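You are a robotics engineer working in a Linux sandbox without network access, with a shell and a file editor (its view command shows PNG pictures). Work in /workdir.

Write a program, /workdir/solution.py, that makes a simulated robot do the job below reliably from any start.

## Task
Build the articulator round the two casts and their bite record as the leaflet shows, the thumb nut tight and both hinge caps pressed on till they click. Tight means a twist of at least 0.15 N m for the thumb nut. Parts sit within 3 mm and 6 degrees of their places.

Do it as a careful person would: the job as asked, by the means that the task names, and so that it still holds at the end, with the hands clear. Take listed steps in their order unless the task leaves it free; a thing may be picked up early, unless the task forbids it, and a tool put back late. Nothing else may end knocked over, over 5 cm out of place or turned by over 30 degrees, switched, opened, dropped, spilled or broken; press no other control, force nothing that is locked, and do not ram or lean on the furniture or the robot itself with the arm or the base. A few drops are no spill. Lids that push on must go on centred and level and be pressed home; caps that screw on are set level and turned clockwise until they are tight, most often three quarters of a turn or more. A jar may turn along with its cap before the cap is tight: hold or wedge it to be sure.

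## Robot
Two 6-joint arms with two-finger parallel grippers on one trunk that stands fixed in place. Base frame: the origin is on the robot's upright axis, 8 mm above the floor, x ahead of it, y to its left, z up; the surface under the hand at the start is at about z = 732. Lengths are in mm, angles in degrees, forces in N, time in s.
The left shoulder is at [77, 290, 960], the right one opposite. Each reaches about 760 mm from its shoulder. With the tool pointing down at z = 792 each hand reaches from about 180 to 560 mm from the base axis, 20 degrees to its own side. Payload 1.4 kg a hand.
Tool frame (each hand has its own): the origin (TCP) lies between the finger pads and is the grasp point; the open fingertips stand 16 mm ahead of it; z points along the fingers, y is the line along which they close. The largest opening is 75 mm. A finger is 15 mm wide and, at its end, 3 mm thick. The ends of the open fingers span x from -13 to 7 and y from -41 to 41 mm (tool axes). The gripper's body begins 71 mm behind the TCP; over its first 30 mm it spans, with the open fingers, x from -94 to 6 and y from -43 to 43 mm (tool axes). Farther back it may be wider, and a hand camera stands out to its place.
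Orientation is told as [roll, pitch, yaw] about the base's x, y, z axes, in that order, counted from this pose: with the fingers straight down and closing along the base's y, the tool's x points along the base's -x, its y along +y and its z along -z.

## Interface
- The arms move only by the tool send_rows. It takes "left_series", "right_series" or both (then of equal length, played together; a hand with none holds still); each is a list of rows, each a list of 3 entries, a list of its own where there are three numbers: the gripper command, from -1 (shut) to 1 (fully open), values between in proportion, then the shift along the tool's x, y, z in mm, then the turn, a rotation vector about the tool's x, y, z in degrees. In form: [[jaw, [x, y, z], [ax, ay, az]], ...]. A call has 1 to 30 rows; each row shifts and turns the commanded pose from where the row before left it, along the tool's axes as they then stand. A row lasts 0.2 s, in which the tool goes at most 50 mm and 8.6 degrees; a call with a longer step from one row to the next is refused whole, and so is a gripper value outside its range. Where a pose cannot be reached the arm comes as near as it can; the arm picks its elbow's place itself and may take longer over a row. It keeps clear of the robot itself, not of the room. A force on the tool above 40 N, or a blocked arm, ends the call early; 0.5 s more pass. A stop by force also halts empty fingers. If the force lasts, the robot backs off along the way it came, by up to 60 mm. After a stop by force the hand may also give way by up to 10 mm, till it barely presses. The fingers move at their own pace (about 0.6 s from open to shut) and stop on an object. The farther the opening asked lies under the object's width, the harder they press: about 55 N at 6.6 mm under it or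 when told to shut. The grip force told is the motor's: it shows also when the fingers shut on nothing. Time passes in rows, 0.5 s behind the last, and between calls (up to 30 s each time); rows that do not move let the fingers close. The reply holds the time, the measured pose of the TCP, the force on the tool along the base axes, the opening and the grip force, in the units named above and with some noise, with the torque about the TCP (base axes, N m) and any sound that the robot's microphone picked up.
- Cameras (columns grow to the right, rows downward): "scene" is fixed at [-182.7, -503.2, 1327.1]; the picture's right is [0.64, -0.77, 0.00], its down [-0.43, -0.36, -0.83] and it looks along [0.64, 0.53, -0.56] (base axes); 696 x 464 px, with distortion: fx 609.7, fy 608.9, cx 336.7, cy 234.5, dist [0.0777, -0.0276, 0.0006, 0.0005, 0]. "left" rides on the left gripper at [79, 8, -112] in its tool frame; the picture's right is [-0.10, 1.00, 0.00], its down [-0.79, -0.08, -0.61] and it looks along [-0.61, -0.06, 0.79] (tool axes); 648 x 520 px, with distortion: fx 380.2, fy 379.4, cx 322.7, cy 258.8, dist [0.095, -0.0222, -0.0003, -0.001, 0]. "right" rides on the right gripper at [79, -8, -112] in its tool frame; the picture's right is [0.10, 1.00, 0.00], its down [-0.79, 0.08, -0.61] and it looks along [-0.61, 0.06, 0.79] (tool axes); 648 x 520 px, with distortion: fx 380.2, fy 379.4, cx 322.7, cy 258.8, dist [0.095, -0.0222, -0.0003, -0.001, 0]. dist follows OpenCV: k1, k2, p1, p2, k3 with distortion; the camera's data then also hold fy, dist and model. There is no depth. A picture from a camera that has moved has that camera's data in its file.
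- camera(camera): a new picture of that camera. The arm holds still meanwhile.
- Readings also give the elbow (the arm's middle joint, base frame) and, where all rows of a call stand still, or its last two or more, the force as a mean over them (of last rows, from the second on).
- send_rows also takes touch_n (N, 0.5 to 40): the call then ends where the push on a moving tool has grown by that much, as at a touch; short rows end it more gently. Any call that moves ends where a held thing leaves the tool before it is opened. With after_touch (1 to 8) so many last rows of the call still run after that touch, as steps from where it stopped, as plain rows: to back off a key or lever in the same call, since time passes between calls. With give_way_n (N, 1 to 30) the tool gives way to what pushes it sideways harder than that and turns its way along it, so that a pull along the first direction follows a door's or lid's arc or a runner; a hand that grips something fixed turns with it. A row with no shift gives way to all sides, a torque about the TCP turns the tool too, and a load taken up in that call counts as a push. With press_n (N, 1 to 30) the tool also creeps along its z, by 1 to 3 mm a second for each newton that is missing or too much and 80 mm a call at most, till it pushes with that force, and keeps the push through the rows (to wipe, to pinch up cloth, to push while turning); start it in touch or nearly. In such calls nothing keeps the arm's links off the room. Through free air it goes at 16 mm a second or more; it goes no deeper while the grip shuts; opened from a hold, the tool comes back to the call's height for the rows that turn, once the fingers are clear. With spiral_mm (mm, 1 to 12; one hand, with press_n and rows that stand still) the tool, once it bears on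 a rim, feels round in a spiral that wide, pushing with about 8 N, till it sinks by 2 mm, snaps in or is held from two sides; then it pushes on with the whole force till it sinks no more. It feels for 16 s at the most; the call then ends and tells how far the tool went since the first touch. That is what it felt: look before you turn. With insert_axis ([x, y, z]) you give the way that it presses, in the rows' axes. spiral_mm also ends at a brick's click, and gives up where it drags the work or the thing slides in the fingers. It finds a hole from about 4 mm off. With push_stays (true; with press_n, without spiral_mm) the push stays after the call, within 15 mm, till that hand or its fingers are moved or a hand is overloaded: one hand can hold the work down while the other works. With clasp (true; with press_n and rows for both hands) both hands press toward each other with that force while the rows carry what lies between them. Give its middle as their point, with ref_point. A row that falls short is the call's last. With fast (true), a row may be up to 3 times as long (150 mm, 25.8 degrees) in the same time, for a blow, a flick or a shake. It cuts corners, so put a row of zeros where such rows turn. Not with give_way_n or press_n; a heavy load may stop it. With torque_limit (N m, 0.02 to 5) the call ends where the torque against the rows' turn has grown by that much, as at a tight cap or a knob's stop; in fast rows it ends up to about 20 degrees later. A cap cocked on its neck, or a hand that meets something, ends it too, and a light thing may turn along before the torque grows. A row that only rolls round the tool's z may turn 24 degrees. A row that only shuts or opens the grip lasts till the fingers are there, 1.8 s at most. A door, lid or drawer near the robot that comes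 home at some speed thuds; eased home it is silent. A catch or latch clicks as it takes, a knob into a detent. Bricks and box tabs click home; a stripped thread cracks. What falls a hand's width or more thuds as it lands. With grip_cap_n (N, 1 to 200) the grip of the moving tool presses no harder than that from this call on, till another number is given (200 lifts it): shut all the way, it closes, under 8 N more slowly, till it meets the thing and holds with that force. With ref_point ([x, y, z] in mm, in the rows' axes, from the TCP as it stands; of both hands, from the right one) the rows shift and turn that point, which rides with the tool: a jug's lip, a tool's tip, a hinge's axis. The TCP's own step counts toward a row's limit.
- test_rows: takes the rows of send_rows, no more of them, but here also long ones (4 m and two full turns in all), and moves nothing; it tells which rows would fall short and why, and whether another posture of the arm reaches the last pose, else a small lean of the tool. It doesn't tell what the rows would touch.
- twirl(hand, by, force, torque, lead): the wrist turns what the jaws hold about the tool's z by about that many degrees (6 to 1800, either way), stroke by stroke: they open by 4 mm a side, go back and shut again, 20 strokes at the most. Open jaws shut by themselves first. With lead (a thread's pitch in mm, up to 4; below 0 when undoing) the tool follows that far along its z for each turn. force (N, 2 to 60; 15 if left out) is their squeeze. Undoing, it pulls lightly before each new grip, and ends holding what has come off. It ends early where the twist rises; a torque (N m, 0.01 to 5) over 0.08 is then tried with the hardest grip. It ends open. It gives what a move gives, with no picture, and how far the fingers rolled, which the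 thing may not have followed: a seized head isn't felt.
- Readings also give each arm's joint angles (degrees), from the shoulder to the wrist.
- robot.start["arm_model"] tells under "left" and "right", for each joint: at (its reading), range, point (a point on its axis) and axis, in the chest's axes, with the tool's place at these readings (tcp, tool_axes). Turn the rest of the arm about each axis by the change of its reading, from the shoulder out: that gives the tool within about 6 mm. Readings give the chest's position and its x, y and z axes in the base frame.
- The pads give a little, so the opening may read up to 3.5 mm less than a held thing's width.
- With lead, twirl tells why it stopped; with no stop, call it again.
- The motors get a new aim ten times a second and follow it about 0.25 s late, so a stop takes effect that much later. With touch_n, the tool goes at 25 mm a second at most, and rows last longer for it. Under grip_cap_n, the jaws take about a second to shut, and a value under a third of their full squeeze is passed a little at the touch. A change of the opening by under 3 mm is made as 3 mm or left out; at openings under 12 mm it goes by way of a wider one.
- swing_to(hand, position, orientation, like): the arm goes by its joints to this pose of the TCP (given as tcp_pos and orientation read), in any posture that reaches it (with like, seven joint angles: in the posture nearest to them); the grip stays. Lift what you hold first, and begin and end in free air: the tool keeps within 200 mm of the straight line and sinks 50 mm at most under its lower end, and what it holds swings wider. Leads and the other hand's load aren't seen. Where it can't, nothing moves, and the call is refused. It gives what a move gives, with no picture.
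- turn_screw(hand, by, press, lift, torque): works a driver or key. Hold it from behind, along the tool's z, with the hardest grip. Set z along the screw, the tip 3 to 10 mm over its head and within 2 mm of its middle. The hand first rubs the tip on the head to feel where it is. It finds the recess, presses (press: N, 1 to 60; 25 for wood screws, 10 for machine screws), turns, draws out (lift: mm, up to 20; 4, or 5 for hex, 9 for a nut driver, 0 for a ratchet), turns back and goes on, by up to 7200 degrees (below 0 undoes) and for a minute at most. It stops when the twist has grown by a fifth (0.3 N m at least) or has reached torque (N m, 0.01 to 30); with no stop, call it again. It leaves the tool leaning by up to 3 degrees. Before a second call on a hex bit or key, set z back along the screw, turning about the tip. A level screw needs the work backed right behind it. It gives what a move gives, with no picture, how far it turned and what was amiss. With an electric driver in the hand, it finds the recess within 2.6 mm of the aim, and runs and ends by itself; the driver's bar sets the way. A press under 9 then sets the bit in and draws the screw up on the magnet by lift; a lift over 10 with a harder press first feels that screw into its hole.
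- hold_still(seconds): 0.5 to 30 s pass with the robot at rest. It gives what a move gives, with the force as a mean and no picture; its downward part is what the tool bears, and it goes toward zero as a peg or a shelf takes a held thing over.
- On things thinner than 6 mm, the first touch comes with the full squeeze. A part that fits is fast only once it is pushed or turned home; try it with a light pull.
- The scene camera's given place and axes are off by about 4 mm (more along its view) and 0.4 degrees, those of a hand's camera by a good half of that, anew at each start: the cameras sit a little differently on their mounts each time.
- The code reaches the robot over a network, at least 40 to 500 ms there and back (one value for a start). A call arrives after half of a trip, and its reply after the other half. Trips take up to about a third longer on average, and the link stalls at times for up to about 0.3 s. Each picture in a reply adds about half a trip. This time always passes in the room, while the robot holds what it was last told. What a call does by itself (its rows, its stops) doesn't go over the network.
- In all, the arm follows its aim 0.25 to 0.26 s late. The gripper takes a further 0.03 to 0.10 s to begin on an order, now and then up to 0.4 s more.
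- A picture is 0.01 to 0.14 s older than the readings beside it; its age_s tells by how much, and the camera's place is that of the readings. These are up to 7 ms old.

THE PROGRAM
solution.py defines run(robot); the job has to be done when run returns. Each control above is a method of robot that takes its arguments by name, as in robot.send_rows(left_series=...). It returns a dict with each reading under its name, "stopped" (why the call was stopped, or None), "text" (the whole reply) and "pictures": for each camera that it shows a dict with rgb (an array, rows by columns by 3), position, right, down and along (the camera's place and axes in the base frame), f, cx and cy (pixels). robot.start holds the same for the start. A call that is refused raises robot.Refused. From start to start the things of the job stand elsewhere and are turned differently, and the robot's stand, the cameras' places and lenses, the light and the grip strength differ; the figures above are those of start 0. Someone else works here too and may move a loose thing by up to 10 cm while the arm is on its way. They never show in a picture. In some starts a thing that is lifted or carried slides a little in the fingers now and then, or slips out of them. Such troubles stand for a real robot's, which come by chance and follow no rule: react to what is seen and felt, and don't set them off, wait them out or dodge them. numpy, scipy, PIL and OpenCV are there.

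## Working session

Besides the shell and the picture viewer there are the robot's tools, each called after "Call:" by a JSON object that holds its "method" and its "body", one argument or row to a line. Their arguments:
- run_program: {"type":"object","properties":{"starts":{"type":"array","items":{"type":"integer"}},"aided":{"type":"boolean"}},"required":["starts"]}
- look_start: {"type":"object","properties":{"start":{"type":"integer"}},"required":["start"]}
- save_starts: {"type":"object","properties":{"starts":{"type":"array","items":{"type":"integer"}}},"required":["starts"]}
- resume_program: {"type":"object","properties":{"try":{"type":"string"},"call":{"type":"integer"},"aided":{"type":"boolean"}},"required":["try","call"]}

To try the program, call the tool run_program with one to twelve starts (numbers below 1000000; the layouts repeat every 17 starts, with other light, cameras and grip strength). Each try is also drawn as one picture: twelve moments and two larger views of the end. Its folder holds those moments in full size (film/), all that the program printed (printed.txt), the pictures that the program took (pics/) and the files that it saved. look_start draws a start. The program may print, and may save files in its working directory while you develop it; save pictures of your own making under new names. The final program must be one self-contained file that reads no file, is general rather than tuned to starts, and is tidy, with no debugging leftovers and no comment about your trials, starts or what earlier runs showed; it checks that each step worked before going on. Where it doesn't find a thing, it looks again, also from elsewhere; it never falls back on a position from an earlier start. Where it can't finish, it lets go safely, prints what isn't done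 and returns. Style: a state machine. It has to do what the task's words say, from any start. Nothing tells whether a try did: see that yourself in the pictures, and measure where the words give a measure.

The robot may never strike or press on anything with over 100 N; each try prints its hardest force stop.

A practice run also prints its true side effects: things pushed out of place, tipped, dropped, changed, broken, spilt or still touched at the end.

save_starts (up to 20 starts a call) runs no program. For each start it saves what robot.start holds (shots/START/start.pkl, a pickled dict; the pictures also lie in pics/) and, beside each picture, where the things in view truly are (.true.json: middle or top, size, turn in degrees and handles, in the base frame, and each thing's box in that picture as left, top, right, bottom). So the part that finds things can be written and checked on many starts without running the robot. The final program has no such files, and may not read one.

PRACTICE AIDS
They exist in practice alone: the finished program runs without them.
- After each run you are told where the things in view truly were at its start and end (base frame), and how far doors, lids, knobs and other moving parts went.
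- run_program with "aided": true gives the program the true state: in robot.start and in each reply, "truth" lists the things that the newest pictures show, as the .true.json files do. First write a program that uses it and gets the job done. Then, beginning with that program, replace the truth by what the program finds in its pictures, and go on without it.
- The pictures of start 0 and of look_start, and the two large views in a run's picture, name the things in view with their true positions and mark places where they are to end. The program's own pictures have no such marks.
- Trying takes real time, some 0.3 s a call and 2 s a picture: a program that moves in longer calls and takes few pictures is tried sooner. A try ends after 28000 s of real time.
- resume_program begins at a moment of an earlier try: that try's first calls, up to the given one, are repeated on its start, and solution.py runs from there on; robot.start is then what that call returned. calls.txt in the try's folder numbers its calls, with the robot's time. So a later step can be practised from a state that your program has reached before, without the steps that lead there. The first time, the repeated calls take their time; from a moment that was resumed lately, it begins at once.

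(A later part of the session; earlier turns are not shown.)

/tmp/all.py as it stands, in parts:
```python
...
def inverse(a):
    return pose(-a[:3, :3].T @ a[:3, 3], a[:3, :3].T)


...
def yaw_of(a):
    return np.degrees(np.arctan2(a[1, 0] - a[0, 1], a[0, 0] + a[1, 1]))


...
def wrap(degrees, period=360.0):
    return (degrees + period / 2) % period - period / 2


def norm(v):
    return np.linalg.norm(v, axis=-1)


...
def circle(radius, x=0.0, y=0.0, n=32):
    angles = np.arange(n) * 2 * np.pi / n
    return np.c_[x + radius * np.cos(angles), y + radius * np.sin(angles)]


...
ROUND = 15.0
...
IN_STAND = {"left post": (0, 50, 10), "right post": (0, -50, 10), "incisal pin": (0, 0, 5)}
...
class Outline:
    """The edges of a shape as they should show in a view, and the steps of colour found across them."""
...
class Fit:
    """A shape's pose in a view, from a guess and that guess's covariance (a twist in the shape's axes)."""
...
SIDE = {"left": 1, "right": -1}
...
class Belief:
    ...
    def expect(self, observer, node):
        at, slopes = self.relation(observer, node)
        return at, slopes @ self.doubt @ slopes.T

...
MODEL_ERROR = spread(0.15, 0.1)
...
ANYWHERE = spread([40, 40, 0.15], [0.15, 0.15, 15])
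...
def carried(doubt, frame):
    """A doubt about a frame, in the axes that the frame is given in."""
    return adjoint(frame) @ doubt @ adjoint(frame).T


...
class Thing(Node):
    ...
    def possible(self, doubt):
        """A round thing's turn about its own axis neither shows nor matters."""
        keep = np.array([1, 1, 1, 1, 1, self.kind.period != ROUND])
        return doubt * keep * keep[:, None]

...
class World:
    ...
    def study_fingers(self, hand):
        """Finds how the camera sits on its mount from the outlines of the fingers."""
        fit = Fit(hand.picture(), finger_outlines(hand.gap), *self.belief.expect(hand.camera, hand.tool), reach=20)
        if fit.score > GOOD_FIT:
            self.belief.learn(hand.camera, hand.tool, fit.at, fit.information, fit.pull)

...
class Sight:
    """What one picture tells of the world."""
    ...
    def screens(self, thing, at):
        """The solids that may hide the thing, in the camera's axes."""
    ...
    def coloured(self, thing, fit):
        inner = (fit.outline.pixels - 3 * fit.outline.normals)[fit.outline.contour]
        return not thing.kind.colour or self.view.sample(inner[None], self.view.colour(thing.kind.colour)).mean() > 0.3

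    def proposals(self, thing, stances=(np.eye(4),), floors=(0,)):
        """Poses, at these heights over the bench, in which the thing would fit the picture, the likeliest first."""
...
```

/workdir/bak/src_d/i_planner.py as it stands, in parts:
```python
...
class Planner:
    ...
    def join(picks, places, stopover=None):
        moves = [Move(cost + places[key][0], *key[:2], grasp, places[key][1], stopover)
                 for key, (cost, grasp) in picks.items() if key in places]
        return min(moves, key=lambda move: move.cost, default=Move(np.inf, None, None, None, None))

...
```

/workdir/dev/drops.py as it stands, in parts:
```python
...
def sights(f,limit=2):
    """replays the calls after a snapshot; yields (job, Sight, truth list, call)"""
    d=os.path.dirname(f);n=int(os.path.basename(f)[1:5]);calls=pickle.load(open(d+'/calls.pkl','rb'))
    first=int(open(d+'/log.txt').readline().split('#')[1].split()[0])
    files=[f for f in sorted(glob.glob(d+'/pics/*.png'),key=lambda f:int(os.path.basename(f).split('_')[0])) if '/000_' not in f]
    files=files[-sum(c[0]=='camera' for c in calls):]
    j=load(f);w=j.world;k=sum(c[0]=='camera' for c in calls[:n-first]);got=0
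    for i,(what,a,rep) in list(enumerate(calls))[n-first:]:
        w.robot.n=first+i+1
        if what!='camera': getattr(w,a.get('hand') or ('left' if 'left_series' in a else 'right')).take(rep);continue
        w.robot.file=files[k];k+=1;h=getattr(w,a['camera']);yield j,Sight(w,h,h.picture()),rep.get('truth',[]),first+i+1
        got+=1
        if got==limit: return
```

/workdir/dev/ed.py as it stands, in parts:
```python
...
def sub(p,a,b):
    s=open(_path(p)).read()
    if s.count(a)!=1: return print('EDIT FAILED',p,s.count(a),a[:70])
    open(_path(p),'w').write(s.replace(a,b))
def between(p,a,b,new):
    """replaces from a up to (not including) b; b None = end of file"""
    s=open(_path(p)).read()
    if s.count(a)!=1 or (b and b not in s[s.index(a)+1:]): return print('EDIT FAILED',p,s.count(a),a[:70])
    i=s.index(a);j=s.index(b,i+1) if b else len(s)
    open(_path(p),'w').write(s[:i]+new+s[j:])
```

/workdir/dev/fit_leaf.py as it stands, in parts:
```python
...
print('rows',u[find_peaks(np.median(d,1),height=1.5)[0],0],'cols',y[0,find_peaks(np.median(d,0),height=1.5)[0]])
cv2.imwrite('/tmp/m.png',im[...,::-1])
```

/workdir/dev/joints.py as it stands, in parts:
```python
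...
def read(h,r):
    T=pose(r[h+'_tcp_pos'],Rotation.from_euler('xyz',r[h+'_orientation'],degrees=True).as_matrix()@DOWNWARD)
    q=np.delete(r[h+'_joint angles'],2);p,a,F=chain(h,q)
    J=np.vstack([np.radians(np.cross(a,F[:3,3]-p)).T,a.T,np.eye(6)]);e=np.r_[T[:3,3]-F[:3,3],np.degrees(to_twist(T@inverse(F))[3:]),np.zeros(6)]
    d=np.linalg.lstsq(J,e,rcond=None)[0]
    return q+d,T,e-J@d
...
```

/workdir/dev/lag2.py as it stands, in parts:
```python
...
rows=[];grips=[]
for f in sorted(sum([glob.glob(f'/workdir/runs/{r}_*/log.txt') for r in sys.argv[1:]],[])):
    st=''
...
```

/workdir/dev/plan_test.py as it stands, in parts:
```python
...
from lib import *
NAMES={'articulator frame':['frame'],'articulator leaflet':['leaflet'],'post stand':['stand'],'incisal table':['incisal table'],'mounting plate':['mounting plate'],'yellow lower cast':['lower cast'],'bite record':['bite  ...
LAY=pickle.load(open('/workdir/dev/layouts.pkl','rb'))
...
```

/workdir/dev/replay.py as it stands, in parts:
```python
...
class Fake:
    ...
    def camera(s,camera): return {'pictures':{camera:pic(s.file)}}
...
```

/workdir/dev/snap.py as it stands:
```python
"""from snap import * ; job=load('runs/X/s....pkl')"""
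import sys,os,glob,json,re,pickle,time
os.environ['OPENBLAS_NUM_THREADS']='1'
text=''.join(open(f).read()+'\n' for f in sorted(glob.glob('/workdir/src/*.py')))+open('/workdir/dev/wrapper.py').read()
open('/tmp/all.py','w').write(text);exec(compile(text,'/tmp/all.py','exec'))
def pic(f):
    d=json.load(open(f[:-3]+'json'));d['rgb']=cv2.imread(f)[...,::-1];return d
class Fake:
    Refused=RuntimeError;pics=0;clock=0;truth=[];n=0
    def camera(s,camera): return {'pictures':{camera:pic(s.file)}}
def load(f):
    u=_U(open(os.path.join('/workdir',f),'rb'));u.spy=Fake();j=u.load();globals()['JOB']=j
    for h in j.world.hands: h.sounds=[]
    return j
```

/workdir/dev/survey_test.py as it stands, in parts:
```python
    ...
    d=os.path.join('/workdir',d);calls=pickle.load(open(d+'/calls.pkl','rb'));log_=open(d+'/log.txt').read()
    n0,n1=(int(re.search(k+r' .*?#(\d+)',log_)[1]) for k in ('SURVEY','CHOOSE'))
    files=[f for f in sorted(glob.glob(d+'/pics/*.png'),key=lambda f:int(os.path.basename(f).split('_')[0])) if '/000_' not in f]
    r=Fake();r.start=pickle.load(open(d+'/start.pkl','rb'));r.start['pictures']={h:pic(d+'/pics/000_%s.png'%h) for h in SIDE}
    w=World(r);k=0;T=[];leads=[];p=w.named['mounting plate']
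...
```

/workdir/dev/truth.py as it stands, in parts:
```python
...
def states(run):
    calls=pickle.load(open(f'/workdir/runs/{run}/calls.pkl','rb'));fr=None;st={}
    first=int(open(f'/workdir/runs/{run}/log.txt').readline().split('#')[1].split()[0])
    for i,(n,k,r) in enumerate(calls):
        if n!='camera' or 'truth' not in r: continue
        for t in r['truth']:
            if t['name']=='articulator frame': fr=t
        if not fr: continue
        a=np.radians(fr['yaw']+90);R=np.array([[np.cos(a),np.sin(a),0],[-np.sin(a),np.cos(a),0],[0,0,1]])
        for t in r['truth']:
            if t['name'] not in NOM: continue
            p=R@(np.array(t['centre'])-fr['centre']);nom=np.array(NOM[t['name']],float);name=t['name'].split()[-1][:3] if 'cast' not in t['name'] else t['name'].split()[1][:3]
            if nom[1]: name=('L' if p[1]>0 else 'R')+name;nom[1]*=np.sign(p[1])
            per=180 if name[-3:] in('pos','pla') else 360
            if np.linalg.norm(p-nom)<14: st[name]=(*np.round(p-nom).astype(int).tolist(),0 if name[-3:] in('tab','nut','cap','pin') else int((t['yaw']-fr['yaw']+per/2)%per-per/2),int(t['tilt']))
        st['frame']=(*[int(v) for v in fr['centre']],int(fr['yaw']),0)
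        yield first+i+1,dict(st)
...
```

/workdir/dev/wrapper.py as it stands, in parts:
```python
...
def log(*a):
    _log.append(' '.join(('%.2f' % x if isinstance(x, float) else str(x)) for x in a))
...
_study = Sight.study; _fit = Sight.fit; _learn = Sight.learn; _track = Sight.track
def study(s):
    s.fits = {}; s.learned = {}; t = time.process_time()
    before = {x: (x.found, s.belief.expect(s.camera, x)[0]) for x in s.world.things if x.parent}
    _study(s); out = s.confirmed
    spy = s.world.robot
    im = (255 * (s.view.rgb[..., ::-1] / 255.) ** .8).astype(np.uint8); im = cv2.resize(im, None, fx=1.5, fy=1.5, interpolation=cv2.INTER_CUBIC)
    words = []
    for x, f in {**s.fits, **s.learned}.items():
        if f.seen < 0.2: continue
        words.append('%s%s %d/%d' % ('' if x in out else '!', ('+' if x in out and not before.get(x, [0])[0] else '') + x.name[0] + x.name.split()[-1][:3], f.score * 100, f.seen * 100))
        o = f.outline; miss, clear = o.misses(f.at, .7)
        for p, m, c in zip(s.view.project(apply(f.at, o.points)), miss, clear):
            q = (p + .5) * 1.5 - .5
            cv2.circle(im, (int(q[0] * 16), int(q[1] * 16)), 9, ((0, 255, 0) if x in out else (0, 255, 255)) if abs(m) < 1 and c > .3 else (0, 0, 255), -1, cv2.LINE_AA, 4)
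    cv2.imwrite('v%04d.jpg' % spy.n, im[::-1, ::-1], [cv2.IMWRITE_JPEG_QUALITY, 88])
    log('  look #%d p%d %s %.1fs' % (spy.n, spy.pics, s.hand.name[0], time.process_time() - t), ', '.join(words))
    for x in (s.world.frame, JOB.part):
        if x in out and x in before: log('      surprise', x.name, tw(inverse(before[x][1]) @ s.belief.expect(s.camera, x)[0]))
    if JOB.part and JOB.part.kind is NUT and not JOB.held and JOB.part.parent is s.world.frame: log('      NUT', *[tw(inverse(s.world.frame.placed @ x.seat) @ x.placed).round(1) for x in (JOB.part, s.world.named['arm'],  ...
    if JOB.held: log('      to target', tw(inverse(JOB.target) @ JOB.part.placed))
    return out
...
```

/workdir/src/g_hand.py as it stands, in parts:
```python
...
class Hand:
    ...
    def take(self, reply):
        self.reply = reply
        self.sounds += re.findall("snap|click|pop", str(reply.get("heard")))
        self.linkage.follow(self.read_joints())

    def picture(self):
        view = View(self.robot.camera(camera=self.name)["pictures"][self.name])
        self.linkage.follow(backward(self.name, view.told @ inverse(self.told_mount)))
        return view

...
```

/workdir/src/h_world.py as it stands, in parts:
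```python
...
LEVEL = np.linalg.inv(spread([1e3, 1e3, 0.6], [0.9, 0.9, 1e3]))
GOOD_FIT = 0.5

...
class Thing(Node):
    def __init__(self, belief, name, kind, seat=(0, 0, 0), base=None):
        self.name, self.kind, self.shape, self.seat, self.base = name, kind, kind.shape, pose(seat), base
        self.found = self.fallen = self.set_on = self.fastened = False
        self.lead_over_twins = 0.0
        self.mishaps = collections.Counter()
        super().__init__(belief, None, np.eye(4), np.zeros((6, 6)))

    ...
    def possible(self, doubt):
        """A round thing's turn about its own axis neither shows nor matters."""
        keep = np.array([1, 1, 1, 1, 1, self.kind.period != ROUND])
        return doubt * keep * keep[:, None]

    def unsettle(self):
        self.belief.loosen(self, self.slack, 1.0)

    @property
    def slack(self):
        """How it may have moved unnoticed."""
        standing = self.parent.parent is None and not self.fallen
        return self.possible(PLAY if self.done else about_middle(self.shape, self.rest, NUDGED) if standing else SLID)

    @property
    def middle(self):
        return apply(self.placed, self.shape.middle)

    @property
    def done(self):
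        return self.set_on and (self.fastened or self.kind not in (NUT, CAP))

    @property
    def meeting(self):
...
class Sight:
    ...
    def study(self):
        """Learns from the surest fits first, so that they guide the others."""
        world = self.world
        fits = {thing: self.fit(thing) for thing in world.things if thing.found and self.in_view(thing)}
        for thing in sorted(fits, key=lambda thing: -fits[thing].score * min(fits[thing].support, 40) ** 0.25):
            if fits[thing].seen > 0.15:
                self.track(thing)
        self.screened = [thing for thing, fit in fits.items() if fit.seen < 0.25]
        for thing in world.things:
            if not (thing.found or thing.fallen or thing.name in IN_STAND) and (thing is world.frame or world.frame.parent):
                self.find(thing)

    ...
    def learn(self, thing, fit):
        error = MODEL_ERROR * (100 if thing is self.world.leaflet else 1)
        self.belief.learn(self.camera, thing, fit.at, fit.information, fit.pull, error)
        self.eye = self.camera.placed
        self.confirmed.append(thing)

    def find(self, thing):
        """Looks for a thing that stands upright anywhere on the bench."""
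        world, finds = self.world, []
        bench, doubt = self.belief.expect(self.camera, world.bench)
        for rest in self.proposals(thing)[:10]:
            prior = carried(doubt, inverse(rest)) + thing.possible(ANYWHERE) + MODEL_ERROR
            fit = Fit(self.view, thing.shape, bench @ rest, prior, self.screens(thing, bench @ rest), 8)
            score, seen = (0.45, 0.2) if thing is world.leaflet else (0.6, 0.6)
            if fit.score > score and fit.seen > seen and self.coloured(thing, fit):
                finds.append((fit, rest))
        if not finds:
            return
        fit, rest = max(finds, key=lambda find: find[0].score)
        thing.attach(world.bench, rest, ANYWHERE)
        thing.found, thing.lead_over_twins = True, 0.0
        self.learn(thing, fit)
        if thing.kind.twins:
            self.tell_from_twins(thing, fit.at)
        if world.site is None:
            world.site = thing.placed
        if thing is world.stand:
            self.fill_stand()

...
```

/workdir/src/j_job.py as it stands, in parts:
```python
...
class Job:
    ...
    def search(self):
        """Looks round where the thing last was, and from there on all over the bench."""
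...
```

```bash
cd /workdir && cat > dev/boot.py <<'E'
"""helpers: replay of prepare+survey"""
from drops import *
import snap
def replay(d,upto=99):
    """yields (world, sight, truth-by-name) before each survey picture is studied"""
    d=os.path.join('/workdir/runs',d);calls=pickle.load(open(d+'/calls.pkl','rb'));log_=open(d+'/log.txt').read()
    n0,n1=(int(re.search(k+r' .*?#(\d+)',log_)[1]) for k in ('SURVEY','CHOOSE'))
    files=[f for f in sorted(glob.glob(d+'/pics/*.png'),key=lambda f:int(os.path.basename(f).split('_')[0])) if '/000_' not in f]
    r=Fake();r.start=pickle.load(open(d+'/start.pkl','rb'));r.start['pictures']={h:pic(d+'/pics/000_%s.png'%h) for h in SIDE}
    w=World(r);k=0;T=[t for c in calls[:n1] for t in c[2].get('truth',[])];got=0
    for i,(what,a,rep) in enumerate(calls[:n1]):
        if what!='camera': getattr(w,a.get('hand') or ('left' if 'left_series' in a else 'right')).take(rep);continue
        r.file=files[k];k+=1;h=getattr(w,a['camera'])
        if i<n0: w.study_fingers(h);continue
        s=Sight(w,h,h.picture());s.fits={};s.learned={};s.file=r.file
        yield w,s,T
        got+=1
        if got>=upto: return
def surveys():
    out=[]
    for d in sorted(glob.glob('/workdir/runs/0*_start*')):
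        if int(os.path.basename(d)[:3])>=25 and os.path.exists(d+'/log.txt') and os.path.exists(d+'/calls.pkl'):
            l=open(d+'/log.txt').read(20000)
            if l.startswith('PREPARE') and 'CHOOSE' in l: out.append(os.path.basename(d))
    return out
E
cat > dev/b1.py <<'E'
from boot import *
for d in sys.argv[1:] or surveys():
  for w,s,T in replay(d,1):
    th=w.frame;t=[x for x in T if 'frame' in x['name']]
    bench,doubt=w.belief.expect(s.camera,w.bench)
    o=[]
    for rest in s.proposals(th)[:10]:
        prior=carried(doubt,inverse(rest))+th.possible(ANYWHERE)+MODEL_ERROR
        f=Fit(s.view,th.shape,bench@rest,prior,s.screens(th,bench@rest),8)
        o.append('%d/%d%s'%(f.score*100,f.seen*100,'' if s.coloured(th,f) else 'x'))
    px=s.view.image[::6,::6].reshape(-1,3);pl=px[(px.min(1)>.75*px.max(1))&(px[:,1]>.6*np.percentile(px,85))]
    print(d,t and t[0]['centre'],o,np.median(pl,0).round())
E
dev/py b1.py
```

```text
025_start1 [462.0, 57.0, 752.0] ['97/100', '96/100', '52/100'] [148. 147. 146.]
025_start12 [443.0, 149.0, 752.0] ['94/94', '94/94', '37/91'] [145. 145. 141.]
025_start13 [455.0, 97.0, 758.0] ['93/100', '93/100', '45/100'] [129. 133. 134.]
025_start14 [409.0, 42.0, 757.0] ['94/90', '61/88', '92/90'] [119. 129. 134.]
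025_start15 [459.0, 132.0, 753.0] ['96/100', '68/100', '96/100'] [129. 129. 128.]
025_start2 [447.0, -7.0, 758.0] ['71/96', '50/96', '34/96'] [141. 145. 155.]
025_start3 [529.0, 44.0, 761.0] ['90/90', '90/90', '90/90'] [140. 141. 140.]
025_start4 [450.0, 104.0, 755.0] ['93/100', '93/100', '93/100'] [102. 101. 104.]
025_start5 [457.0, 44.0, 749.0] ['93/100', '93/100', '88/100'] [142. 137. 134.]
026_start1 [462.0, 57.0, 752.0] ['97/100', '97/100', '51/100'] [158. 157. 156.]
026_start13 [455.0, 97.0, 758.0] ['92/100', '92/100', '54/100'] [120. 123. 124.]
026_start16 [535.0, 101.0, 749.0] ['93/100', '93/100', '55/100', '43/28', '30/35', '28/32'] [131. 132. 131.]
026_start2 [447.0, -7.0, 758.0] ['71/97', '49/96', '32/96'] [123. 127. 135.]
028_start20 [529.0, 44.0, 755.0] ['93/91', '93/91', '93/91'] [116. 120. 117.]
028_start24 [450.0, 63.0, 751.0] ['94/100', '94/100', '54/100'] [160. 174. 186.]
028_start26 [410.0, 91.0, 752.0] ['95/89', '95/89', '35/82'] [158. 169. 183.]
028_start28 [419.0, 173.0, 751.0] ['95/89', '57/90', '94/89'] [156. 159. 158.]
029_start18 [462.0, 57.0, 747.0] ['95/100', '95/100', '31/100'] [139. 148. 152.]
029_start21 [450.0, 104.0, 763.0] ['96/100', '96/100', '96/100'] [145. 148. 157.]
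029_start23 [430.0, 2.0, 756.0] ['87/100', '58/100', '86/100'] [171. 179. 188.]
029_start27 [453.0, 136.0, 759.0] ['96/97', '96/97', '59/97'] [179. 180. 175.]
029_start29 [443.0, 149.0, 749.0] ['95/100', '95/100', '30/100'] [154. 156. 156.]
030_start14 [409.0, 42.0, 757.0] ['94/90', '60/88', '89/90'] [122. 132. 137.]
030_start16 [535.0, 101.0, 749.0] ['93/100', '93/100', '54/100'] [131. 132. 131.]
030_start19 [447.0, -7.0, 747.0] ['90/96', '76/97', '40/97'] [150. 152. 158.]
030_start22 [457.0, 44.0, 757.0] ['92/100', '92/100', '92/100'] [167. 164. 160.]
030_start25 [471.0, 34.0, 759.0] ['93/100', '93/100', '86/100'] [129. 127. 127.]
030_start28 [419.0, 173.0, 751.0] ['95/89', '61/90', '95/89'] [156. 159. 158.]
030_start30 [455.0, 97.0, 757.0] ['91/100', '91/100', '53/100'] [134. 146. 152.]
030_start5 [457.0, 44.0, 749.0] ['92/100', '92/100', '90/100'] [134. 129. 127.]
031_start33 [535.0, 101.0, 759.0] ['95/100', '95/100', '49/100', '37/35', '34/37', '31/43'] [125. 125. 132.]
031_start34 [402.0, 94.0, 757.0] ['91/85', '91/85', '38/75'] [130. 138. 138.]
031_start35 [462.0, 57.0, 748.0] ['90/100', '90/100', '42/100'] [148. 153. 157.]
031_start37 [529.0, 44.0, 757.0] ['95/93', '95/93', '95/93', '34/33x', '12/42x', '27/32x'] [166. 173. 177.]
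031_start38 [450.0, 104.0, 750.0] ['95/100', '73/100', '90/100'] [132. 127. 126.]
031_start40 [430.0, 2.0, 745.0] ['86/100', '67/100', '87/100'] [124. 124. 127.]
031_start41 [450.0, 63.0, 748.0] ['95/100', '95/100', '55/100'] [162. 163. 158.]
031_start43 [410.0, 91.0, 746.0] ['95/90', '93/91', '34/83'] [154. 156. 155.]
031_start44 [453.0, 136.0, 757.0] ['93/97', '93/97', '62/98'] [155. 162. 162.]
031_start46 [443.0, 150.0, 763.0] ['86/100', '88/100', '29/100'] [117. 119. 110.]
037_start32 [459.0, 132.0, 760.0] ['94/100', '68/100', '94/100'] [143. 145. 150.]
037_start36 [447.0, -7.0, 763.0] ['54/96', '41/95', '40/96'] [138. 149. 163.]
037_start39 [457.0, 44.0, 745.0] ['95/100', '95/100', '61/100'] [153. 168. 182.]
037_start42 [471.0, 34.0, 763.0] ['92/100', '92/100', '92/100'] [142. 149. 158.]
037_start45 [419.0, 173.0, 746.0] ['94/87', '68/85', '96/86'] [142. 148. 150.]
037_start47 [455.0, 97.0, 757.0] ['91/100', '91/100', '47/100'] [142. 143. 141.]
037_start48 [409.0, 42.0, 748.0] ['92/89', '89/89', '92/88'] [172. 178. 180.]
037_start50 [535.0, 101.0, 760.0] ['95/100', '95/100', '65/100'] [145. 148. 156.]
```

```bash
cd /workdir && cat > dev/b2.py <<'E'
from boot import *
ims=[]
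for d in sys.argv[1:]:
  for w,s,T in replay(d,1):
    th=w.frame
    bench,doubt=w.belief.expect(s.camera,w.bench)
    im=cv2.resize(s.view.rgb[...,::-1],None,fx=3,fy=3)
    for rest in s.proposals(th)[:1]:
        prior=carried(doubt,inverse(rest))+th.possible(ANYWHERE)+MODEL_ERROR
        for p in Outline(s.view,th.shape,bench@rest,s.screens(th,bench@rest),None).pixels: cv2.circle(im,tuple((3*p+1).astype(int)),1,(0,0,255),-1)
        f=Fit(s.view,th.shape,bench@rest,prior,s.screens(th,bench@rest),8)
        for p in Outline(s.view,th.shape,f.at,s.screens(th,bench@rest),None).pixels: cv2.circle(im,tuple((3*p+1).astype(int)),1,(0,255,0),-1)
        print(d,[round(Fit(s.view,th.shape,bench@rest,prior,s.screens(th,bench@rest),r).score,2) for r in (8,12,16,24)],round(Fit(s.view,th.shape,bench@rest,prior,s.screens(th,bench@rest),8,f.at).score,2))
    ims.append(im[100:800,300:1000])
cv2.imwrite('/tmp/m.png',np.hstack(ims))
E
dev/py b2.py 037_start36 026_start2
```

```text
037_start36 [np.float64(0.54), np.float64(0.71), np.float64(0.71), np.float64(0.87)] 0.55
026_start2 [np.float64(0.72), np.float64(0.71), np.float64(0.85), np.float64(0.85)] 0.84
```

View /tmp/m.png

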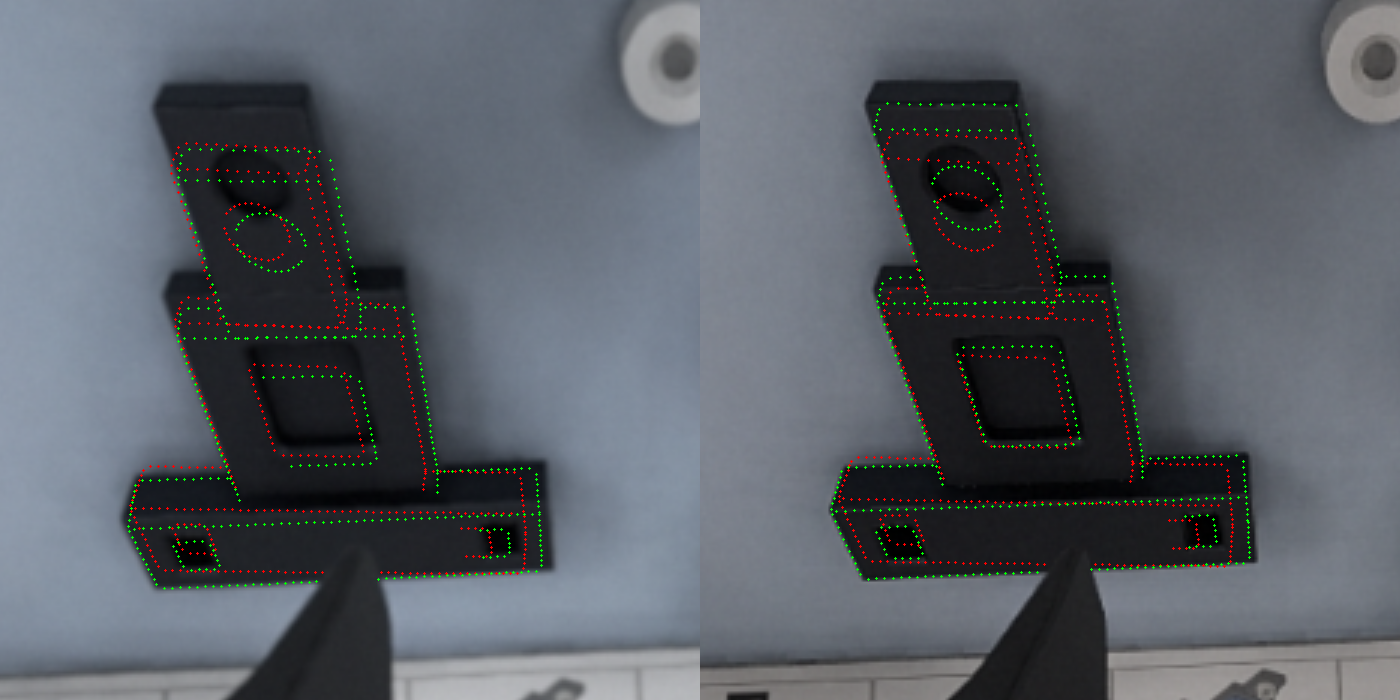

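```bash
cd /workdir && cat dev/wrapper.py; cat > dev/b3.py <<'E'
"""b3.py [perturb-seed] part/of : replays all surveys; lists wrong finds, weak best scores, frame scores per hand"""
from boot import *
seed=int(sys.argv[1]);part,of=map(int,sys.argv[2].split('/'))
def wrong(w,q,T):
    name={'frame':'articulator frame','stand':'post stand','leaflet':'articulator leaflet'}.get(q.name) or TRUE[q.name]
    f=next(x for x in T if x['name']=='articulator frame')
    off=(w.frame.middle-f['centre']) if q is not w.frame else 0
    t=min([x for x in T if x['name']==name],key=lambda x:norm(x['centre']+off-q.middle),default=None)
    return t is None or norm((t['centre']+off-q.middle)[:2])>45 or (q.kind.period!=ROUND and not q.kind.twins and abs(wrap(yaw_of(q.placed)-90-t['yaw'],q.kind.period))>12)
for d in (sys.argv[3:] or surveys())[part::of]:
    best={};bad=[];fr={'left':[],'right':[]};t0=time.time();first=True
    for w,s,T in replay(d):
        for x in T: x['centre']=np.array(x['centre'])
        if first and seed:
            rng=np.random.default_rng(seed*1000+int(d.split('start')[1]))
            for h in w.hands: h.linkage.offset.values+=rng.normal(size=6)*[.3,.3,.3,1.5,1.5,1.5]
            w.bench.rest[2,3]+=rng.normal()*6
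            s.eye=s.camera.placed
        first=False
        had={q for q in w.things if q.found};snap._study(s)
        for q,f in s.learned.items():
            if wrong(w,q,T): bad.append('%s%s %d/%d'%('' if q in had else '+',q.name[-5:],f.score*100,f.seen*100))
            else: best[q]=max(best.get(q,0),f.score)
            if q is w.frame: fr[s.hand.name].append(int(f.score*100))
    f=next(x for x in T if x['name']=='articulator frame')
    print(d,fr['left'],fr['right'],'weak',['%s %d'%(q.name[-5:],100*v) for q,v in best.items() if v<.82],'bad',bad,'END',[q.name for q in w.things if not q.found or wrong(w,q,T)],(w.frame.middle-f['centre']).round().astype(int).tolist(),'%ds'%(time.time()-t0),flush=True)
E
(dev/py b3.py 0 0/2 > /tmp/a.txt 2>&1 & dev/py b3.py 0 1/2 > /tmp/b.txt 2>&1; wait); sort /tmp/a.txt /tmp/b.txt | tr -d "'," | cut -c1-230
```

```text
# ---- development wrapper: logging only ----
import pickle, time, traceback, io, os
np.set_printoptions(suppress=True, linewidth=220, precision=2)
RESUME = None
_log = []
_T0 = time.process_time()
def log(*a):
    _log.append(' '.join(('%.2f' % x if isinstance(x, float) else str(x)) for x in a))
def tw(a):
    return to_twist(a) * [1, 1, 1, 57.3, 57.3, 57.3]
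class Spy:
    def __init__(s, robot):
        s.r = robot; s.start = robot.start; s.Refused = robot.Refused; s.n = 0; s.pics = 0; s.calls = []; s.truth = {}; s.clock = 0; s.last = robot.start
    def __getattr__(s, name):
        f = getattr(s.r, name)
        def g(**k):
            try: rep = f(**k)
            except s.Refused as e:
                log('   REFUSED', name, e); raise
            s.n += 1; s.pics += name == 'camera'
            s.calls.append((name, k, {a: b for a, b in rep.items() if a != 'pictures'}))
            if name == 'camera': s.truth = rep.get('truth', [])
            if 'clock' in rep: s.clock = rep['clock']; s.last = rep
            odd = {a: b for a, b in rep.items() if b and not a.startswith(('left_', 'right_', 'chest', 'left joints', 'right joints')) and a not in ('text', 'truth', 'pictures', 'clock')}
            if odd: log('   #%d' % s.n, name, odd)
            return rep
        return g
_study = Sight.study; _fit = Sight.fit; _learn = Sight.learn; _track = Sight.track
def study(s):
    s.fits = {}; s.learned = {}; t = time.process_time()
    before = {x: (x.found, s.belief.expect(s.camera, x)[0]) for x in s.world.things if x.parent}
    _study(s); out = s.confirmed
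    spy = s.world.robot
    im = (255 * (s.view.rgb[..., ::-1] / 255.) ** .8).astype(np.uint8); im = cv2.resize(im, None, fx=1.5, fy=1.5, interpolation=cv2.INTER_CUBIC)
    words = []
    for x, f in {**s.fits, **s.learned}.items():
        if f.seen < 0.2: continue
        words.append('%s%s %d/%d' % ('' if x in out else '!', ('+' if x in out and not before.get(x, [0])[0] else '') + x.name[0] + x.name.split()[-1][:3], f.score * 100, f.seen * 100))
        o = f.outline; miss, clear = o.misses(f.at, .7)
        for p, m, c in zip(s.view.project(apply(f.at, o.points)), miss, clear):
            q = (p + .5) * 1.5 - .5
            cv2.circle(im, (int(q[0] * 16), int(q[1] * 16)), 9, ((0, 255, 0) if x in out else (0, 255, 255)) if abs(m) < 1 and c > .3 else (0, 0, 255), -1, cv2.LINE_AA, 4)
    cv2.imwrite('v%04d.jpg' % spy.n, im[::-1, ::-1], [cv2.IMWRITE_JPEG_QUALITY, 88])
    log('  look #%d p%d %s %.1fs' % (spy.n, spy.pics, s.hand.name[0], time.process_time() - t), ', '.join(words))
    for x in (s.world.frame, JOB.part):
        if x in out and x in before: log('      surprise', x.name, tw(inverse(before[x][1]) @ s.belief.expect(s.camera, x)[0]))
    if JOB.part and JOB.part.kind is NUT and not JOB.held and JOB.part.parent is s.world.frame: log('      NUT', *[tw(inverse(s.world.frame.placed @ x.seat) @ x.placed).round(1) for x in (JOB.part, s.world.named['arm'], s.world.named['upper cast'], s.world.named['bite record'])])
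    if JOB.held: log('      to target', tw(inverse(JOB.target) @ JOB.part.placed))
    return out
def fit(s, thing, *a):
    f = _fit(s, thing, *a)
    if not a: s.fits[thing] = f
    return f
def learn(s, thing, f):
    s.learned[thing] = f; return _learn(s, thing, f)
Sight.study, Sight.fit, Sight.learn = study, fit, learn
_creep = Hand.creep; _follow = Hand.follow; _jaws = Hand.set_jaws
D6 = np.array([1, 1, 1, 57.3, 57.3, 57.3])
def creep(s, goal, point, push=NO_FORCE, free=True, **k):
    a = s.missing(goal, point) * D6; q = s.joints; _creep(s, goal, point, push, free, **k)
    log('    creep #%d' % s.robot.n, a.round(1), '->', (s.missing(goal, point) * D6).round(1), 'dq', (s.joints - q).round(2), 'F', s.reading('ft_force'), *(['push %.1f h %.2f' % (norm(push), JOB.height)] if JOB.held and not free else ['force', push.round(1)] if push.any() else []))
def follow(s, path, *a, **k):
    _follow(s, path, *a, **k)
    if len(path) > 2: log('    follow #%d' % s.robot.n, s.name[0], len(path), s.tool.placed[:3, 3].round(0), 'q', s.joints.round(0), 'err', s.joints - path[-1], 'load', s.load, 'fr', s.friction_at(s.joints))
_send = Hand.send
def send(s, c, **k):
    import sys
    who = sys._getframe(2).f_code.co_name; a = s.tool.placed; _send(s, c, **k)
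    if who in ('tighten', 'press'): log('    %s #%d' % (who, s.robot.n), 'moved', (-s.missing(a, PAD) * D6).round(1), 'lag6 %.2f' % (s.command - s.joints - s.load)[5], 'F', s.reading('ft_force'), 'T', s.reading('torque'), s.gap)
Hand.send = send
def jaws(s, *a, **k):
    _jaws(s, *a, **k); log('    jaws #%d' % s.robot.n, a, s.gap, s.reading('grip_force'), 'F', s.reading('ft_force'))
Hand.creep, Hand.follow, Hand.set_jaws = creep, follow, jaws
_CONST = lambda: {k: v for k, v in globals().items() if isinstance(v, (Kind, type)) and getattr(v, '__module__', None) == Kind.__module__}
class _P(pickle.Pickler):
    def persistent_id(s, o):
        if isinstance(o, Spy): return 'robot'
        if not hasattr(s, 'ids'):
            s.ids = {id(v): k for k, v in _CONST().items()}; s.ids.update({id(v.shape): k + '.shape' for k, v in _CONST().items() if isinstance(v, Kind)})
        return s.ids.get(id(o))
class _U(pickle.Unpickler):
    def persistent_load(s, k): return s.spy if k == 'robot' else eval(k)
    def load(s):
        j = super().load()
        for x in j.world.things:
            if x.seat is None: x.seat = np.eye(4)
        for h in j.world.hands: h.roughness = getattr(h, 'roughness', np.ones(6))
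        return j
def snapshot(job, name):
    for h in job.world.hands: h.reply = {k: v for k, v in h.reply.items() if k != 'pictures'}
    with open('s%04d_%s.pkl' % (job.robot.n, name), 'wb') as f: _P(f, 1).dump(job)
def _state(name):
    f = getattr(Job, name)
    @functools.wraps(f)
    def g(s):
        log('%s %s #%d t=%.0f cpu=%.0f' % (name.upper(), s.part.name if s.part else '', s.robot.n, s.robot.clock, time.process_time() - _T0))
        if name in SNAP: snapshot(s, name)
        try: out = f(s)
        except Exception as e:
            log('  SETBACK', repr(e)); raise
        finally: open('log.txt', 'w').write('\n'.join(_log) + '\n')
        if name in ('plan', 'look_ahead', 'make_room') and out == s.approach: log('   ', s.part.name, s.move.hand.name, s.move.grip, 'tilt %.0f cost %.1f' % (s.move.tilt, s.move.cost), 'stopover' if s.move.stopover else '')
        if name in ('make_room', 'press') and s.touch: log('    touch', s.touch.hand.name, 'cost %.1f lean %.0f' % (s.touch.cost, 180 - tilt_of(s.touch.attitude)), s.touch.shift)
        if name in ('search', 'draw') and s.part.parent: log('    now', s.part.found, s.part.middle, 'tilt %.0f' % tilt_of(s.part.placed))
        if name == 'verify': log('    seat error', tw(inverse(s.world.frame.placed @ s.part.seat) @ s.part.placed))
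        if name in ('survey', 'finish'):
            for x in s.world.things: log('   ', x.name, x.found, x.done, x.middle.round(1), '%.1f %.1f' % (wrap(yaw_of(x.placed) - 90), tilt_of(x.placed)))
            if name == 'finish':
                for x in s.world.parts: log('    MISFIT', x.name, tw(inverse(s.world.place_of(x)) @ x.placed).round(1))
            log('    bench', s.world.bench.placed[2, 3])
        return out
    setattr(Job, name, g)
SNAP = ('choose', 'search', 'lift', 'insert', 'tighten', 'recover', 'inspect')
STATES = 'prepare survey search look_again choose look_ahead make_room draw turn_back bring plan approach grip lift carry insert true_up release verify reach_nut grip_nut straighten_cast slacken tighten open_nut centre_arm press check_cap put_down recover inspect finish'.split()
def run(robot):
    global JOB
    for n in STATES:
        if hasattr(Job, n): _state(n)
    spy = Spy(robot); pickle.dump({k: v for k, v in robot.start.items() if k != 'pictures'}, open('start.pkl', 'wb'))
    try:
        if RESUME:
            u = _U(open(RESUME, 'rb')); u.spy = spy; JOB = u.load()
            n, name = os.path.basename(RESUME)[1:-4].split('_', 1); spy.n = int(n)
            JOB.prepare = getattr(JOB, name)
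        else: JOB = Job(spy)
        JOB.run()
    except Exception: log(traceback.format_exc()); print(traceback.format_exc()[-700:])
    open('log.txt', 'w').write('\n'.join(_log) + '\n'); pickle.dump(spy.calls, open('calls.pkl', 'wb'))
    print('calls %d pics %d clock %.0f cpu %.0f' % (spy.n, spy.pics, spy.clock, time.process_time() - _T0))
025_start1 [97 98 96 89 93] [93 88 84 91 99] weak [arm 78] bad [] END [right cap] [7 -12 -1] 8s
025_start12 [94 93 93 88 92] [94 97 93] weak [arm 78] bad [] END [] [-2 4 -3] 9s
025_start13 [93 94 92 88 95] [91 90 90 97] weak [ cast 76] bad [] END [] [1 4 -2] 9s
025_start14 [94 98 93 83 92] [91 92 85 97] weak [] bad [] END [] [-1 6 0] 9s
025_start15 [96 91 96 92 95] [92 96 89 97] weak [arm 81] bad [] END [] [-10 -3 -3] 8s
025_start2 [71 95 88 94 99] [87 90 86 90 99] weak [ cast 80 arm 71] bad [] END [right cap] [-7 11 1] 9s
025_start3 [90 95 91 86 90] [88 90 85 82 94] weak [ cast 72] bad [+aflet 66/27] END [] [-7 19 -4] 10s
025_start4 [93 95 93 87 96] [94 97 91 98] weak [arm 77  post 80  cast 74] bad [] END [] [4 -1 -3] 9s
025_start5 [93 96 93 93 96] [93 89 86 91 99] weak [arm 81] bad [] END [] [-8 7 -2] 9s
026_start1 [97 96 96 93 95] [94 86 84 92 97] weak [] bad [] END [] [8 -12 -1] 9s
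026_start13 [92 94 92 91 96] [91 91 89 96] weak [ cast 76 arm 81] bad [] END [] [1 5 -3] 10s
026_start16 [93 95 92 93 91 94] [87 86 87 86 98] weak [ cast 80 arm 75] bad [+aflet 77/37 aflet 81/77 aflet 84/20 aflet 81/75 aflet 78/26 aflet 82/47 aflet 77/73 aflet 76/41] END [leaflet] [-2 -3 -3] 11s
026_start2 [71 95 79 95 99] [86 90 86 90 99] weak [ cast 81 arm 73] bad [] END [] [6 -2 -1] 10s
028_start20 [93 94 95 90 89] [85 83 76 88 92] weak [ cast 77] bad [] END [] [-10 -2 -2] 11s
028_start24 [94 98 93 91 97] [90 85 84 93 99] weak [arm 78] bad [] END [] [5 -4 -3] 9s
028_start26 [95 99 93 89 97] [96 98 95 99] weak [plate 79] bad [] END [] [-11 0 -2] 11s
028_start28 [95 95 90 91 93] [96 96 94] weak [arm 73] bad [] END [] [-12 5 -2] 11s
029_start18 [95 97 94 91 97] [94 90 90 91 99] weak [arm 79] bad [] END [] [7 -12 0] 9s
029_start21 [96 96 94 91 96] [92 95 86 97] weak [ cast 80] bad [] END [] [3 -2 -3] 9s
029_start23 [87 94 88 95 99] [88 95 89 92 99] weak [ cast 79] bad [] END [] [-3 -2 -2] 9s
029_start27 [96 95 94 91 96] [92 96 89 98] weak [arm 78] bad [] END [] [0 -4 -4] 10s
029_start29 [95 91 89 89 92 98] [95 97 92] weak [arm 75] bad [] END [] [3 3 -2] 11s
030_start14 [94 97 92 82 91] [95 89 86 98] weak [] bad [] END [] [0 5 -1] 10s
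030_start16 [93 94 93 94 89 93] [87 87 90 88 98] weak [ cast 78 arm 74] bad [+aflet 80/37 +table 70/65 aflet 66/72 table 58/100 aflet 87/21 aflet 80/77 aflet 83/28 aflet 85/46 aflet 78/73 aflet 77/41] END [leaflet incisal table] [
030_start19 [90 96 86 69 81] [83 95 90 90 98] weak [ cast 74 arm 64] bad [] END [] [-18 -6 -3] 9s
030_start22 [92 98 91 77 89] [85 76 74 88 92] weak [] bad [] END [] [-3 6 -3] 10s
030_start25 [93 97 94 93 94] [93 87 91 91 99] weak [ cast 76] bad [] END [] [5 -1 -5] 8s
030_start28 [95 95 90 90 94] [96 97 93] weak [arm 73] bad [] END [] [-14 9 -3] 10s
030_start30 [91 94 92 88 96] [88 91 84 93] weak [ cast 80 arm 77] bad [] END [] [-6 9 -4] 11s
030_start5 [92 97 93 93 97] [92 86 85 93 99] weak [arm 81] bad [] END [] [-7 8 -2] 10s
031_start33 [95 94 95 96 92 96] [90 88 94 86 90] weak [arm 78] bad [+aflet 91/29 aflet 71/71 aflet 92/75 aflet 85/27 aflet 88/43 aflet 82/71 aflet 82/35] END [leaflet] [-3 -5 -3] 10s
031_start34 [91 97 89 89 96] [94 97 91 98] weak [ cast 77] bad [] END [] [1 11 -4] 11s
031_start35 [90 96 90 87 96] [90 84 82 87 98] weak [arm 77] bad [] END [] [6 -11 -3] 10s
031_start37 [95 95 95 85 87] [89 84 75 83 94] weak [ cast 79] bad [] END [] [-8 -1 -2] 10s
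031_start38 [95 96 93 91 96] [95 96 93 98] weak [ cast 78] bad [] END [] [2 -2 0] 9s
031_start40 [87 94 84 86 98] [92 97 91 91 98] weak [ cast 71] bad [] END [] [-8 -3 -2] 12s
031_start41 [95 97 93 94 97] [95 93 92 93 99] weak [] bad [] END [] [4 -3 0] 9s
031_start43 [95 99 93 89 96] [96 99 95 98] weak [plate 79] bad [] END [] [-10 1 -1] 11s
031_start44 [93 88 91 87 94] [93 96 91 98] weak [ cast 76 table 80 arm 81] bad [] END [] [1 -5 -3] 11s
031_start46 [88 81 83 87 90 97] [95 90 93] weak [] bad [] END [] [-3 6 -3] 11s
037_start32 [94 88 92 89 94] [94 97 92 98] weak [] bad [] END [] [-14 -3 -3] 8s
037_start36 [60 65] [90 93 93 96 99] weak [ecord 74  cast 69] bad [+frame 60/76 +table 72/100 frame 65/56 + cast 72/65 plate 62/100 + cast 67/100 +b nut 68/71 plate 65/100  cast 61/100 table 60/100 table 65/76 +frame 90/97  cast 6
037_start39 [95 97 95 92 96] [91 88 83 90 99] weak [arm 80] bad [] END [] [-4 6 -1] 9s
037_start42 [92 97 93 94 95] [93 94 94 87 99] weak [ cast 75] bad [] END [] [5 0 -6] 8s
037_start45 [96 96 87 93 99] [96 86 95] weak [arm 76] bad [] END [] [-7 3 -1] 10s
037_start47 [91 94 89 88 95] [89 90 87 96] weak [ cast 75 arm 81] bad [] END [] [-6 9 -3] 10s
037_start48 [92 99 92 91 99] [92 94 85 98] weak [] bad [] END [] [-2 6 0] 10s
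037_start50 [95 96 94 95 92 99] [93 91 89 90 97] weak [ cast 80 arm 78] bad [+aflet 78/36 +table 66/70 aflet 84/75 table 64/100 aflet 84/75 aflet 82/28 aflet 83/39 aflet 83/70 aflet 81/32] END [leaflet incisal table] [-4 -4 -3] 8s
```

```bash
cd /workdir && cat dev/ed.py && cat > /tmp/e1.py <<'E'
from ed import *
sub('h_world',"""        self.lead_over_twins = 0.0
        self.mishaps""","""        self.best_score = self.lead_over_twins = 0.0
        self.mishaps""")
sub('h_world',"""    @property
    def done(self):""","""    @property
    def sought(self):
        \"\"\"Whether to look out for it: it is missing, or what was taken for it has never fitted very well.\"\"\"
        doubtful = not self.found or (self.parent.parent is None and self.best_score < SURE_FIT)
        return doubtful and not self.fallen and self.name not in IN_STAND

    @property
    def done(self):""")
sub('h_world',"GOOD_FIT = 0.5","GOOD_FIT, SURE_FIT = 0.5, 0.8")
sub('h_world',"""            if not (thing.found or thing.fallen or thing.name in IN_STAND) and (thing is world.frame or world.frame.parent):""",
"""            if thing.sought and (thing is world.frame or world.frame.parent):""")
sub('h_world',"""        self.eye = self.camera.placed
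        self.confirmed""","""        self.eye, thing.best_score = self.camera.placed, max(thing.best_score, fit.score)
        self.confirmed""")
between('h_world',"        world, finds = self.world, []","        if not finds:","""        world, finds = self.world, []
        bench, doubt = self.belief.expect(self.camera, world.bench)
        score, seen = (0.45, 0.2) if thing is world.leaflet else (0.6, 0.6)
        score, reaches = (SURE_FIT, (12, 24, 36)) if world.site is None else (thing.best_score + 0.1 if thing.found else score, (8,))
        for rest, reach in itertools.product(self.proposals(thing)[:10], reaches):
            prior = carried(doubt, inverse(rest)) + thing.possible(ANYWHERE) + MODEL_ERROR
            fit = Fit(self.view, thing.shape, bench @ rest, prior, self.screens(thing, bench @ rest), reach)
            if fit.score > score and fit.seen > seen and self.coloured(thing, fit):
                finds.append((fit, rest))
""")
sub('h_world',"thing.found, thing.lead_over_twins = True, 0.0","thing.found, thing.best_score, thing.lead_over_twins = True, 0.0, 0.0")
E
dev/py /tmp/e1.py; sed -n '/def find(self/,/def coloured/p' src/h_world.py; sed -i "s/if x\['name'\]==name\]/if x['name'] in (name,name.split()[-1])]/" dev/b3.py; dev/py b3.py 0 0/1 037_start36 037_start50 026_start2 030_start16 | tr -d "',"
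```

```text
def _path(p): return '/workdir/'+(p if '/' in p else 'src/'+p)
def sub(p,a,b):
    s=open(_path(p)).read()
    if s.count(a)!=1: return print('EDIT FAILED',p,s.count(a),a[:70])
    open(_path(p),'w').write(s.replace(a,b))
def between(p,a,b,new):
    """replaces from a up to (not including) b; b None = end of file"""
    s=open(_path(p)).read()
    if s.count(a)!=1 or (b and b not in s[s.index(a)+1:]): return print('EDIT FAILED',p,s.count(a),a[:70])
    i=s.index(a);j=s.index(b,i+1) if b else len(s)
    open(_path(p),'w').write(s[:i]+new+s[j:])
    def find(self, thing):
        """Looks for a thing that stands upright anywhere on the bench."""
        world, finds = self.world, []
        bench, doubt = self.belief.expect(self.camera, world.bench)
        for rest in self.proposals(thing)[:10]:
            prior = carried(doubt, inverse(rest)) + thing.possible(ANYWHERE) + MODEL_ERROR
            fit = Fit(self.view, thing.shape, bench @ rest, prior, self.screens(thing, bench @ rest), 8)
            score, seen = (0.45, 0.2) if thing is world.leaflet else (0.6, 0.6)
            if fit.score > score and fit.seen > seen and self.coloured(thing, fit):
                finds.append((fit, rest))
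        if not finds:
            return
        fit, rest = max(finds, key=lambda find: find[0].score)
        thing.attach(world.bench, rest, ANYWHERE)
        thing.found, thing.lead_over_twins = True, 0.0
        self.learn(thing, fit)
        if thing.kind.twins:
            self.tell_from_twins(thing, fit.at)
        if world.site is None:
            world.site = thing.placed
        if thing is world.stand:
            self.fill_stand()

    def coloured(self, thing, fit):
037_start36 [60 65] [90 93 93 96 99] weak [ecord 74  cast 69] bad [+frame 60/76 +table 72/100 frame 65/56 + cast 72/65 plate 62/100 + cast 67/100 +b nut 68/71 plate 65/100  cast 61/100 table 60/100 table 65/76 +frame 90/97  cast 62/79 frame 93/62  cast 63/80 frame 93/70 frame 96/49  cast 72/60 frame 99/20  cast 72/57  cast 62/55] END [frame incisal table lower cast bite record] [-1 58 8] 12s
037_start50 [95 96 94 95 92 99] [93 91 89 90 97] weak [ cast 80 arm 78] bad [+aflet 78/36 +table 66/70 aflet 84/75 table 64/100 aflet 84/75 aflet 82/28 aflet 83/39 aflet 83/70 aflet 81/32] END [leaflet incisal table] [-4 -4 -3] 8s
026_start2 [71 95 79 95 99] [86 90 86 90 99] weak [ cast 81 arm 73] bad [] END [] [6 -2 -1] 9s
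030_start16 [93 94 93 94 89 93] [87 87 90 88 98] weak [ cast 78 arm 74] bad [+aflet 80/37 +table 70/65 aflet 66/72 table 58/100 aflet 87/21 aflet 80/77 aflet 83/28 aflet 85/46 aflet 78/73 aflet 77/41] END [leaflet incisal table] [-6 -4 -3] 10sTraceback (most recent call last):
  File "/tmp/e1.py", line 2, in <module>
    sub('h_world',"""        self.lead_over_twins = 0.0
    ~~~^^^^^^^^^^^^^^^^^^^^^^^^^^^^^^^^^^^^^^^^^^^^^^^^
            self.mishaps""","""        self.best_score = self.lead_over_twins = 0.0
            ^^^^^^^^^^^^^^^^^^^^^^^^^^^^^^^^^^^^^^^^^^^^^^^^^^^^^^^^^^^^^^^^^^^^^^^
            self.mishaps""")
            ^^^^^^^^^^^^^^^^
  File "/workdir/dev/ed.py", line 3, in sub
    s=open(_path(p)).read()
      ~~~~^^^^^^^^^^
FileNotFoundError: [Errno 2] No such file or directory: '/workdir/src/h_world'
```

```bash
cd /workdir && sed -i "s|def _path(p): return '/workdir/'+(p if '/' in p else 'src/'+p)|def _path(p): return '/workdir/'+(p if '/' in p else 'src/'+p)+('' if p.endswith('.py') else '.py')|" dev/ed.py && dev/py /tmp/e1.py; python3 - <<'E'
import pickle
c=pickle.load(open('/workdir/runs/037_start50/calls.pkl','rb'))
T={}
for w,a,r in c[:40]:
    for t in r.get('truth',[]): T.setdefault(t['name'],t)
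for k,t in T.items(): print(k,t['centre'],t.get('yaw'),end='; ')
E
dev/py b3.py 0 0/1 037_start36 037_start50 026_start2 030_start16 | tr -d "',"; grep -A16 "^    frame True" runs/037_start50/log.txt | head -5
```

```text
incisal table [518.0, 442.0, 757.0] 60.0; mounting plate [532.0, 303.0, 756.0] -3.0; yellow lower cast [427.0, 285.0, 766.0] 174.0; bite record [409.0, 387.0, 751.0] 90.0; green upper cast [615.0, 299.0, 776.0] -84.0; fork post [649.0, -93.0, 813.0] -81.0; articulator arm [505.0, -83.0, 752.0] -76.0; incisal pin [658.0, -145.0, 808.0] -81.0; hinge cap [753.0, -143.0, 753.0] -141.0; thumb nut [610.0, -340.0, 753.0] 16.0; articulator frame [535.0, 101.0, 760.0] -86.0; disinfectant spray bottle [705.0, -538.0, 1028.0] -86.0; disinfectant spray bottle trigger [702.0, -507.0, 1096.0] None; model tongue [490.0, 595.0, 767.0] -86.0; model molar [406.0, 681.0, 775.0] -86.0; model incisor [458.0, 684.0, 778.0] -86.0; model canine [509.0, 688.0, 779.0] -86.0; post stand [657.0, -143.0, 761.0] -81.0; 037_start36 [86 95 84 87 89] [89 93 93 96 99] weak [ cast 74] bad [] END [] [-16 -2 -3] 13s
037_start50 [95 96 94 95 92 99] [93 91 88 90 97] weak [ cast 80 arm 78] bad [+aflet 78/36 +table 66/70 aflet 84/75 table 64/100 aflet 84/75 aflet 82/28 aflet 83/39 aflet 83/70 aflet 81/32] END [leaflet] [-4 -4 -3] 12s
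026_start2 [85 95 89 94 99] [86 90 87 90 99] weak [ cast 81 arm 72] bad [] END [] [-15 -1 -2] 12s
030_start16 [93 94 93 94 90 93] [88 87 90 88 98] weak [ cast 79 arm 73] bad [+aflet 81/37 +table 70/65 aflet 66/72 table 58/100 aflet 87/21 aflet 80/77 aflet 83/28 aflet 85/46 aflet 79/73 aflet 77/41] END [leaflet] [-7 -3 -3] 13s
    frame True False [531.1  96.6 756.9] -86.1 0.1
    leaflet True False [782.8 112.7 871.1] -86.1 0.0
    stand True False [ 651.4 -149.   756.4] -81.4 0.1
    incisal table False False [ 694.  -221.3  752.4] -89.4 0.0
    mounting plate True False [529.5 298.2 751.5] -3.2 0.0
```

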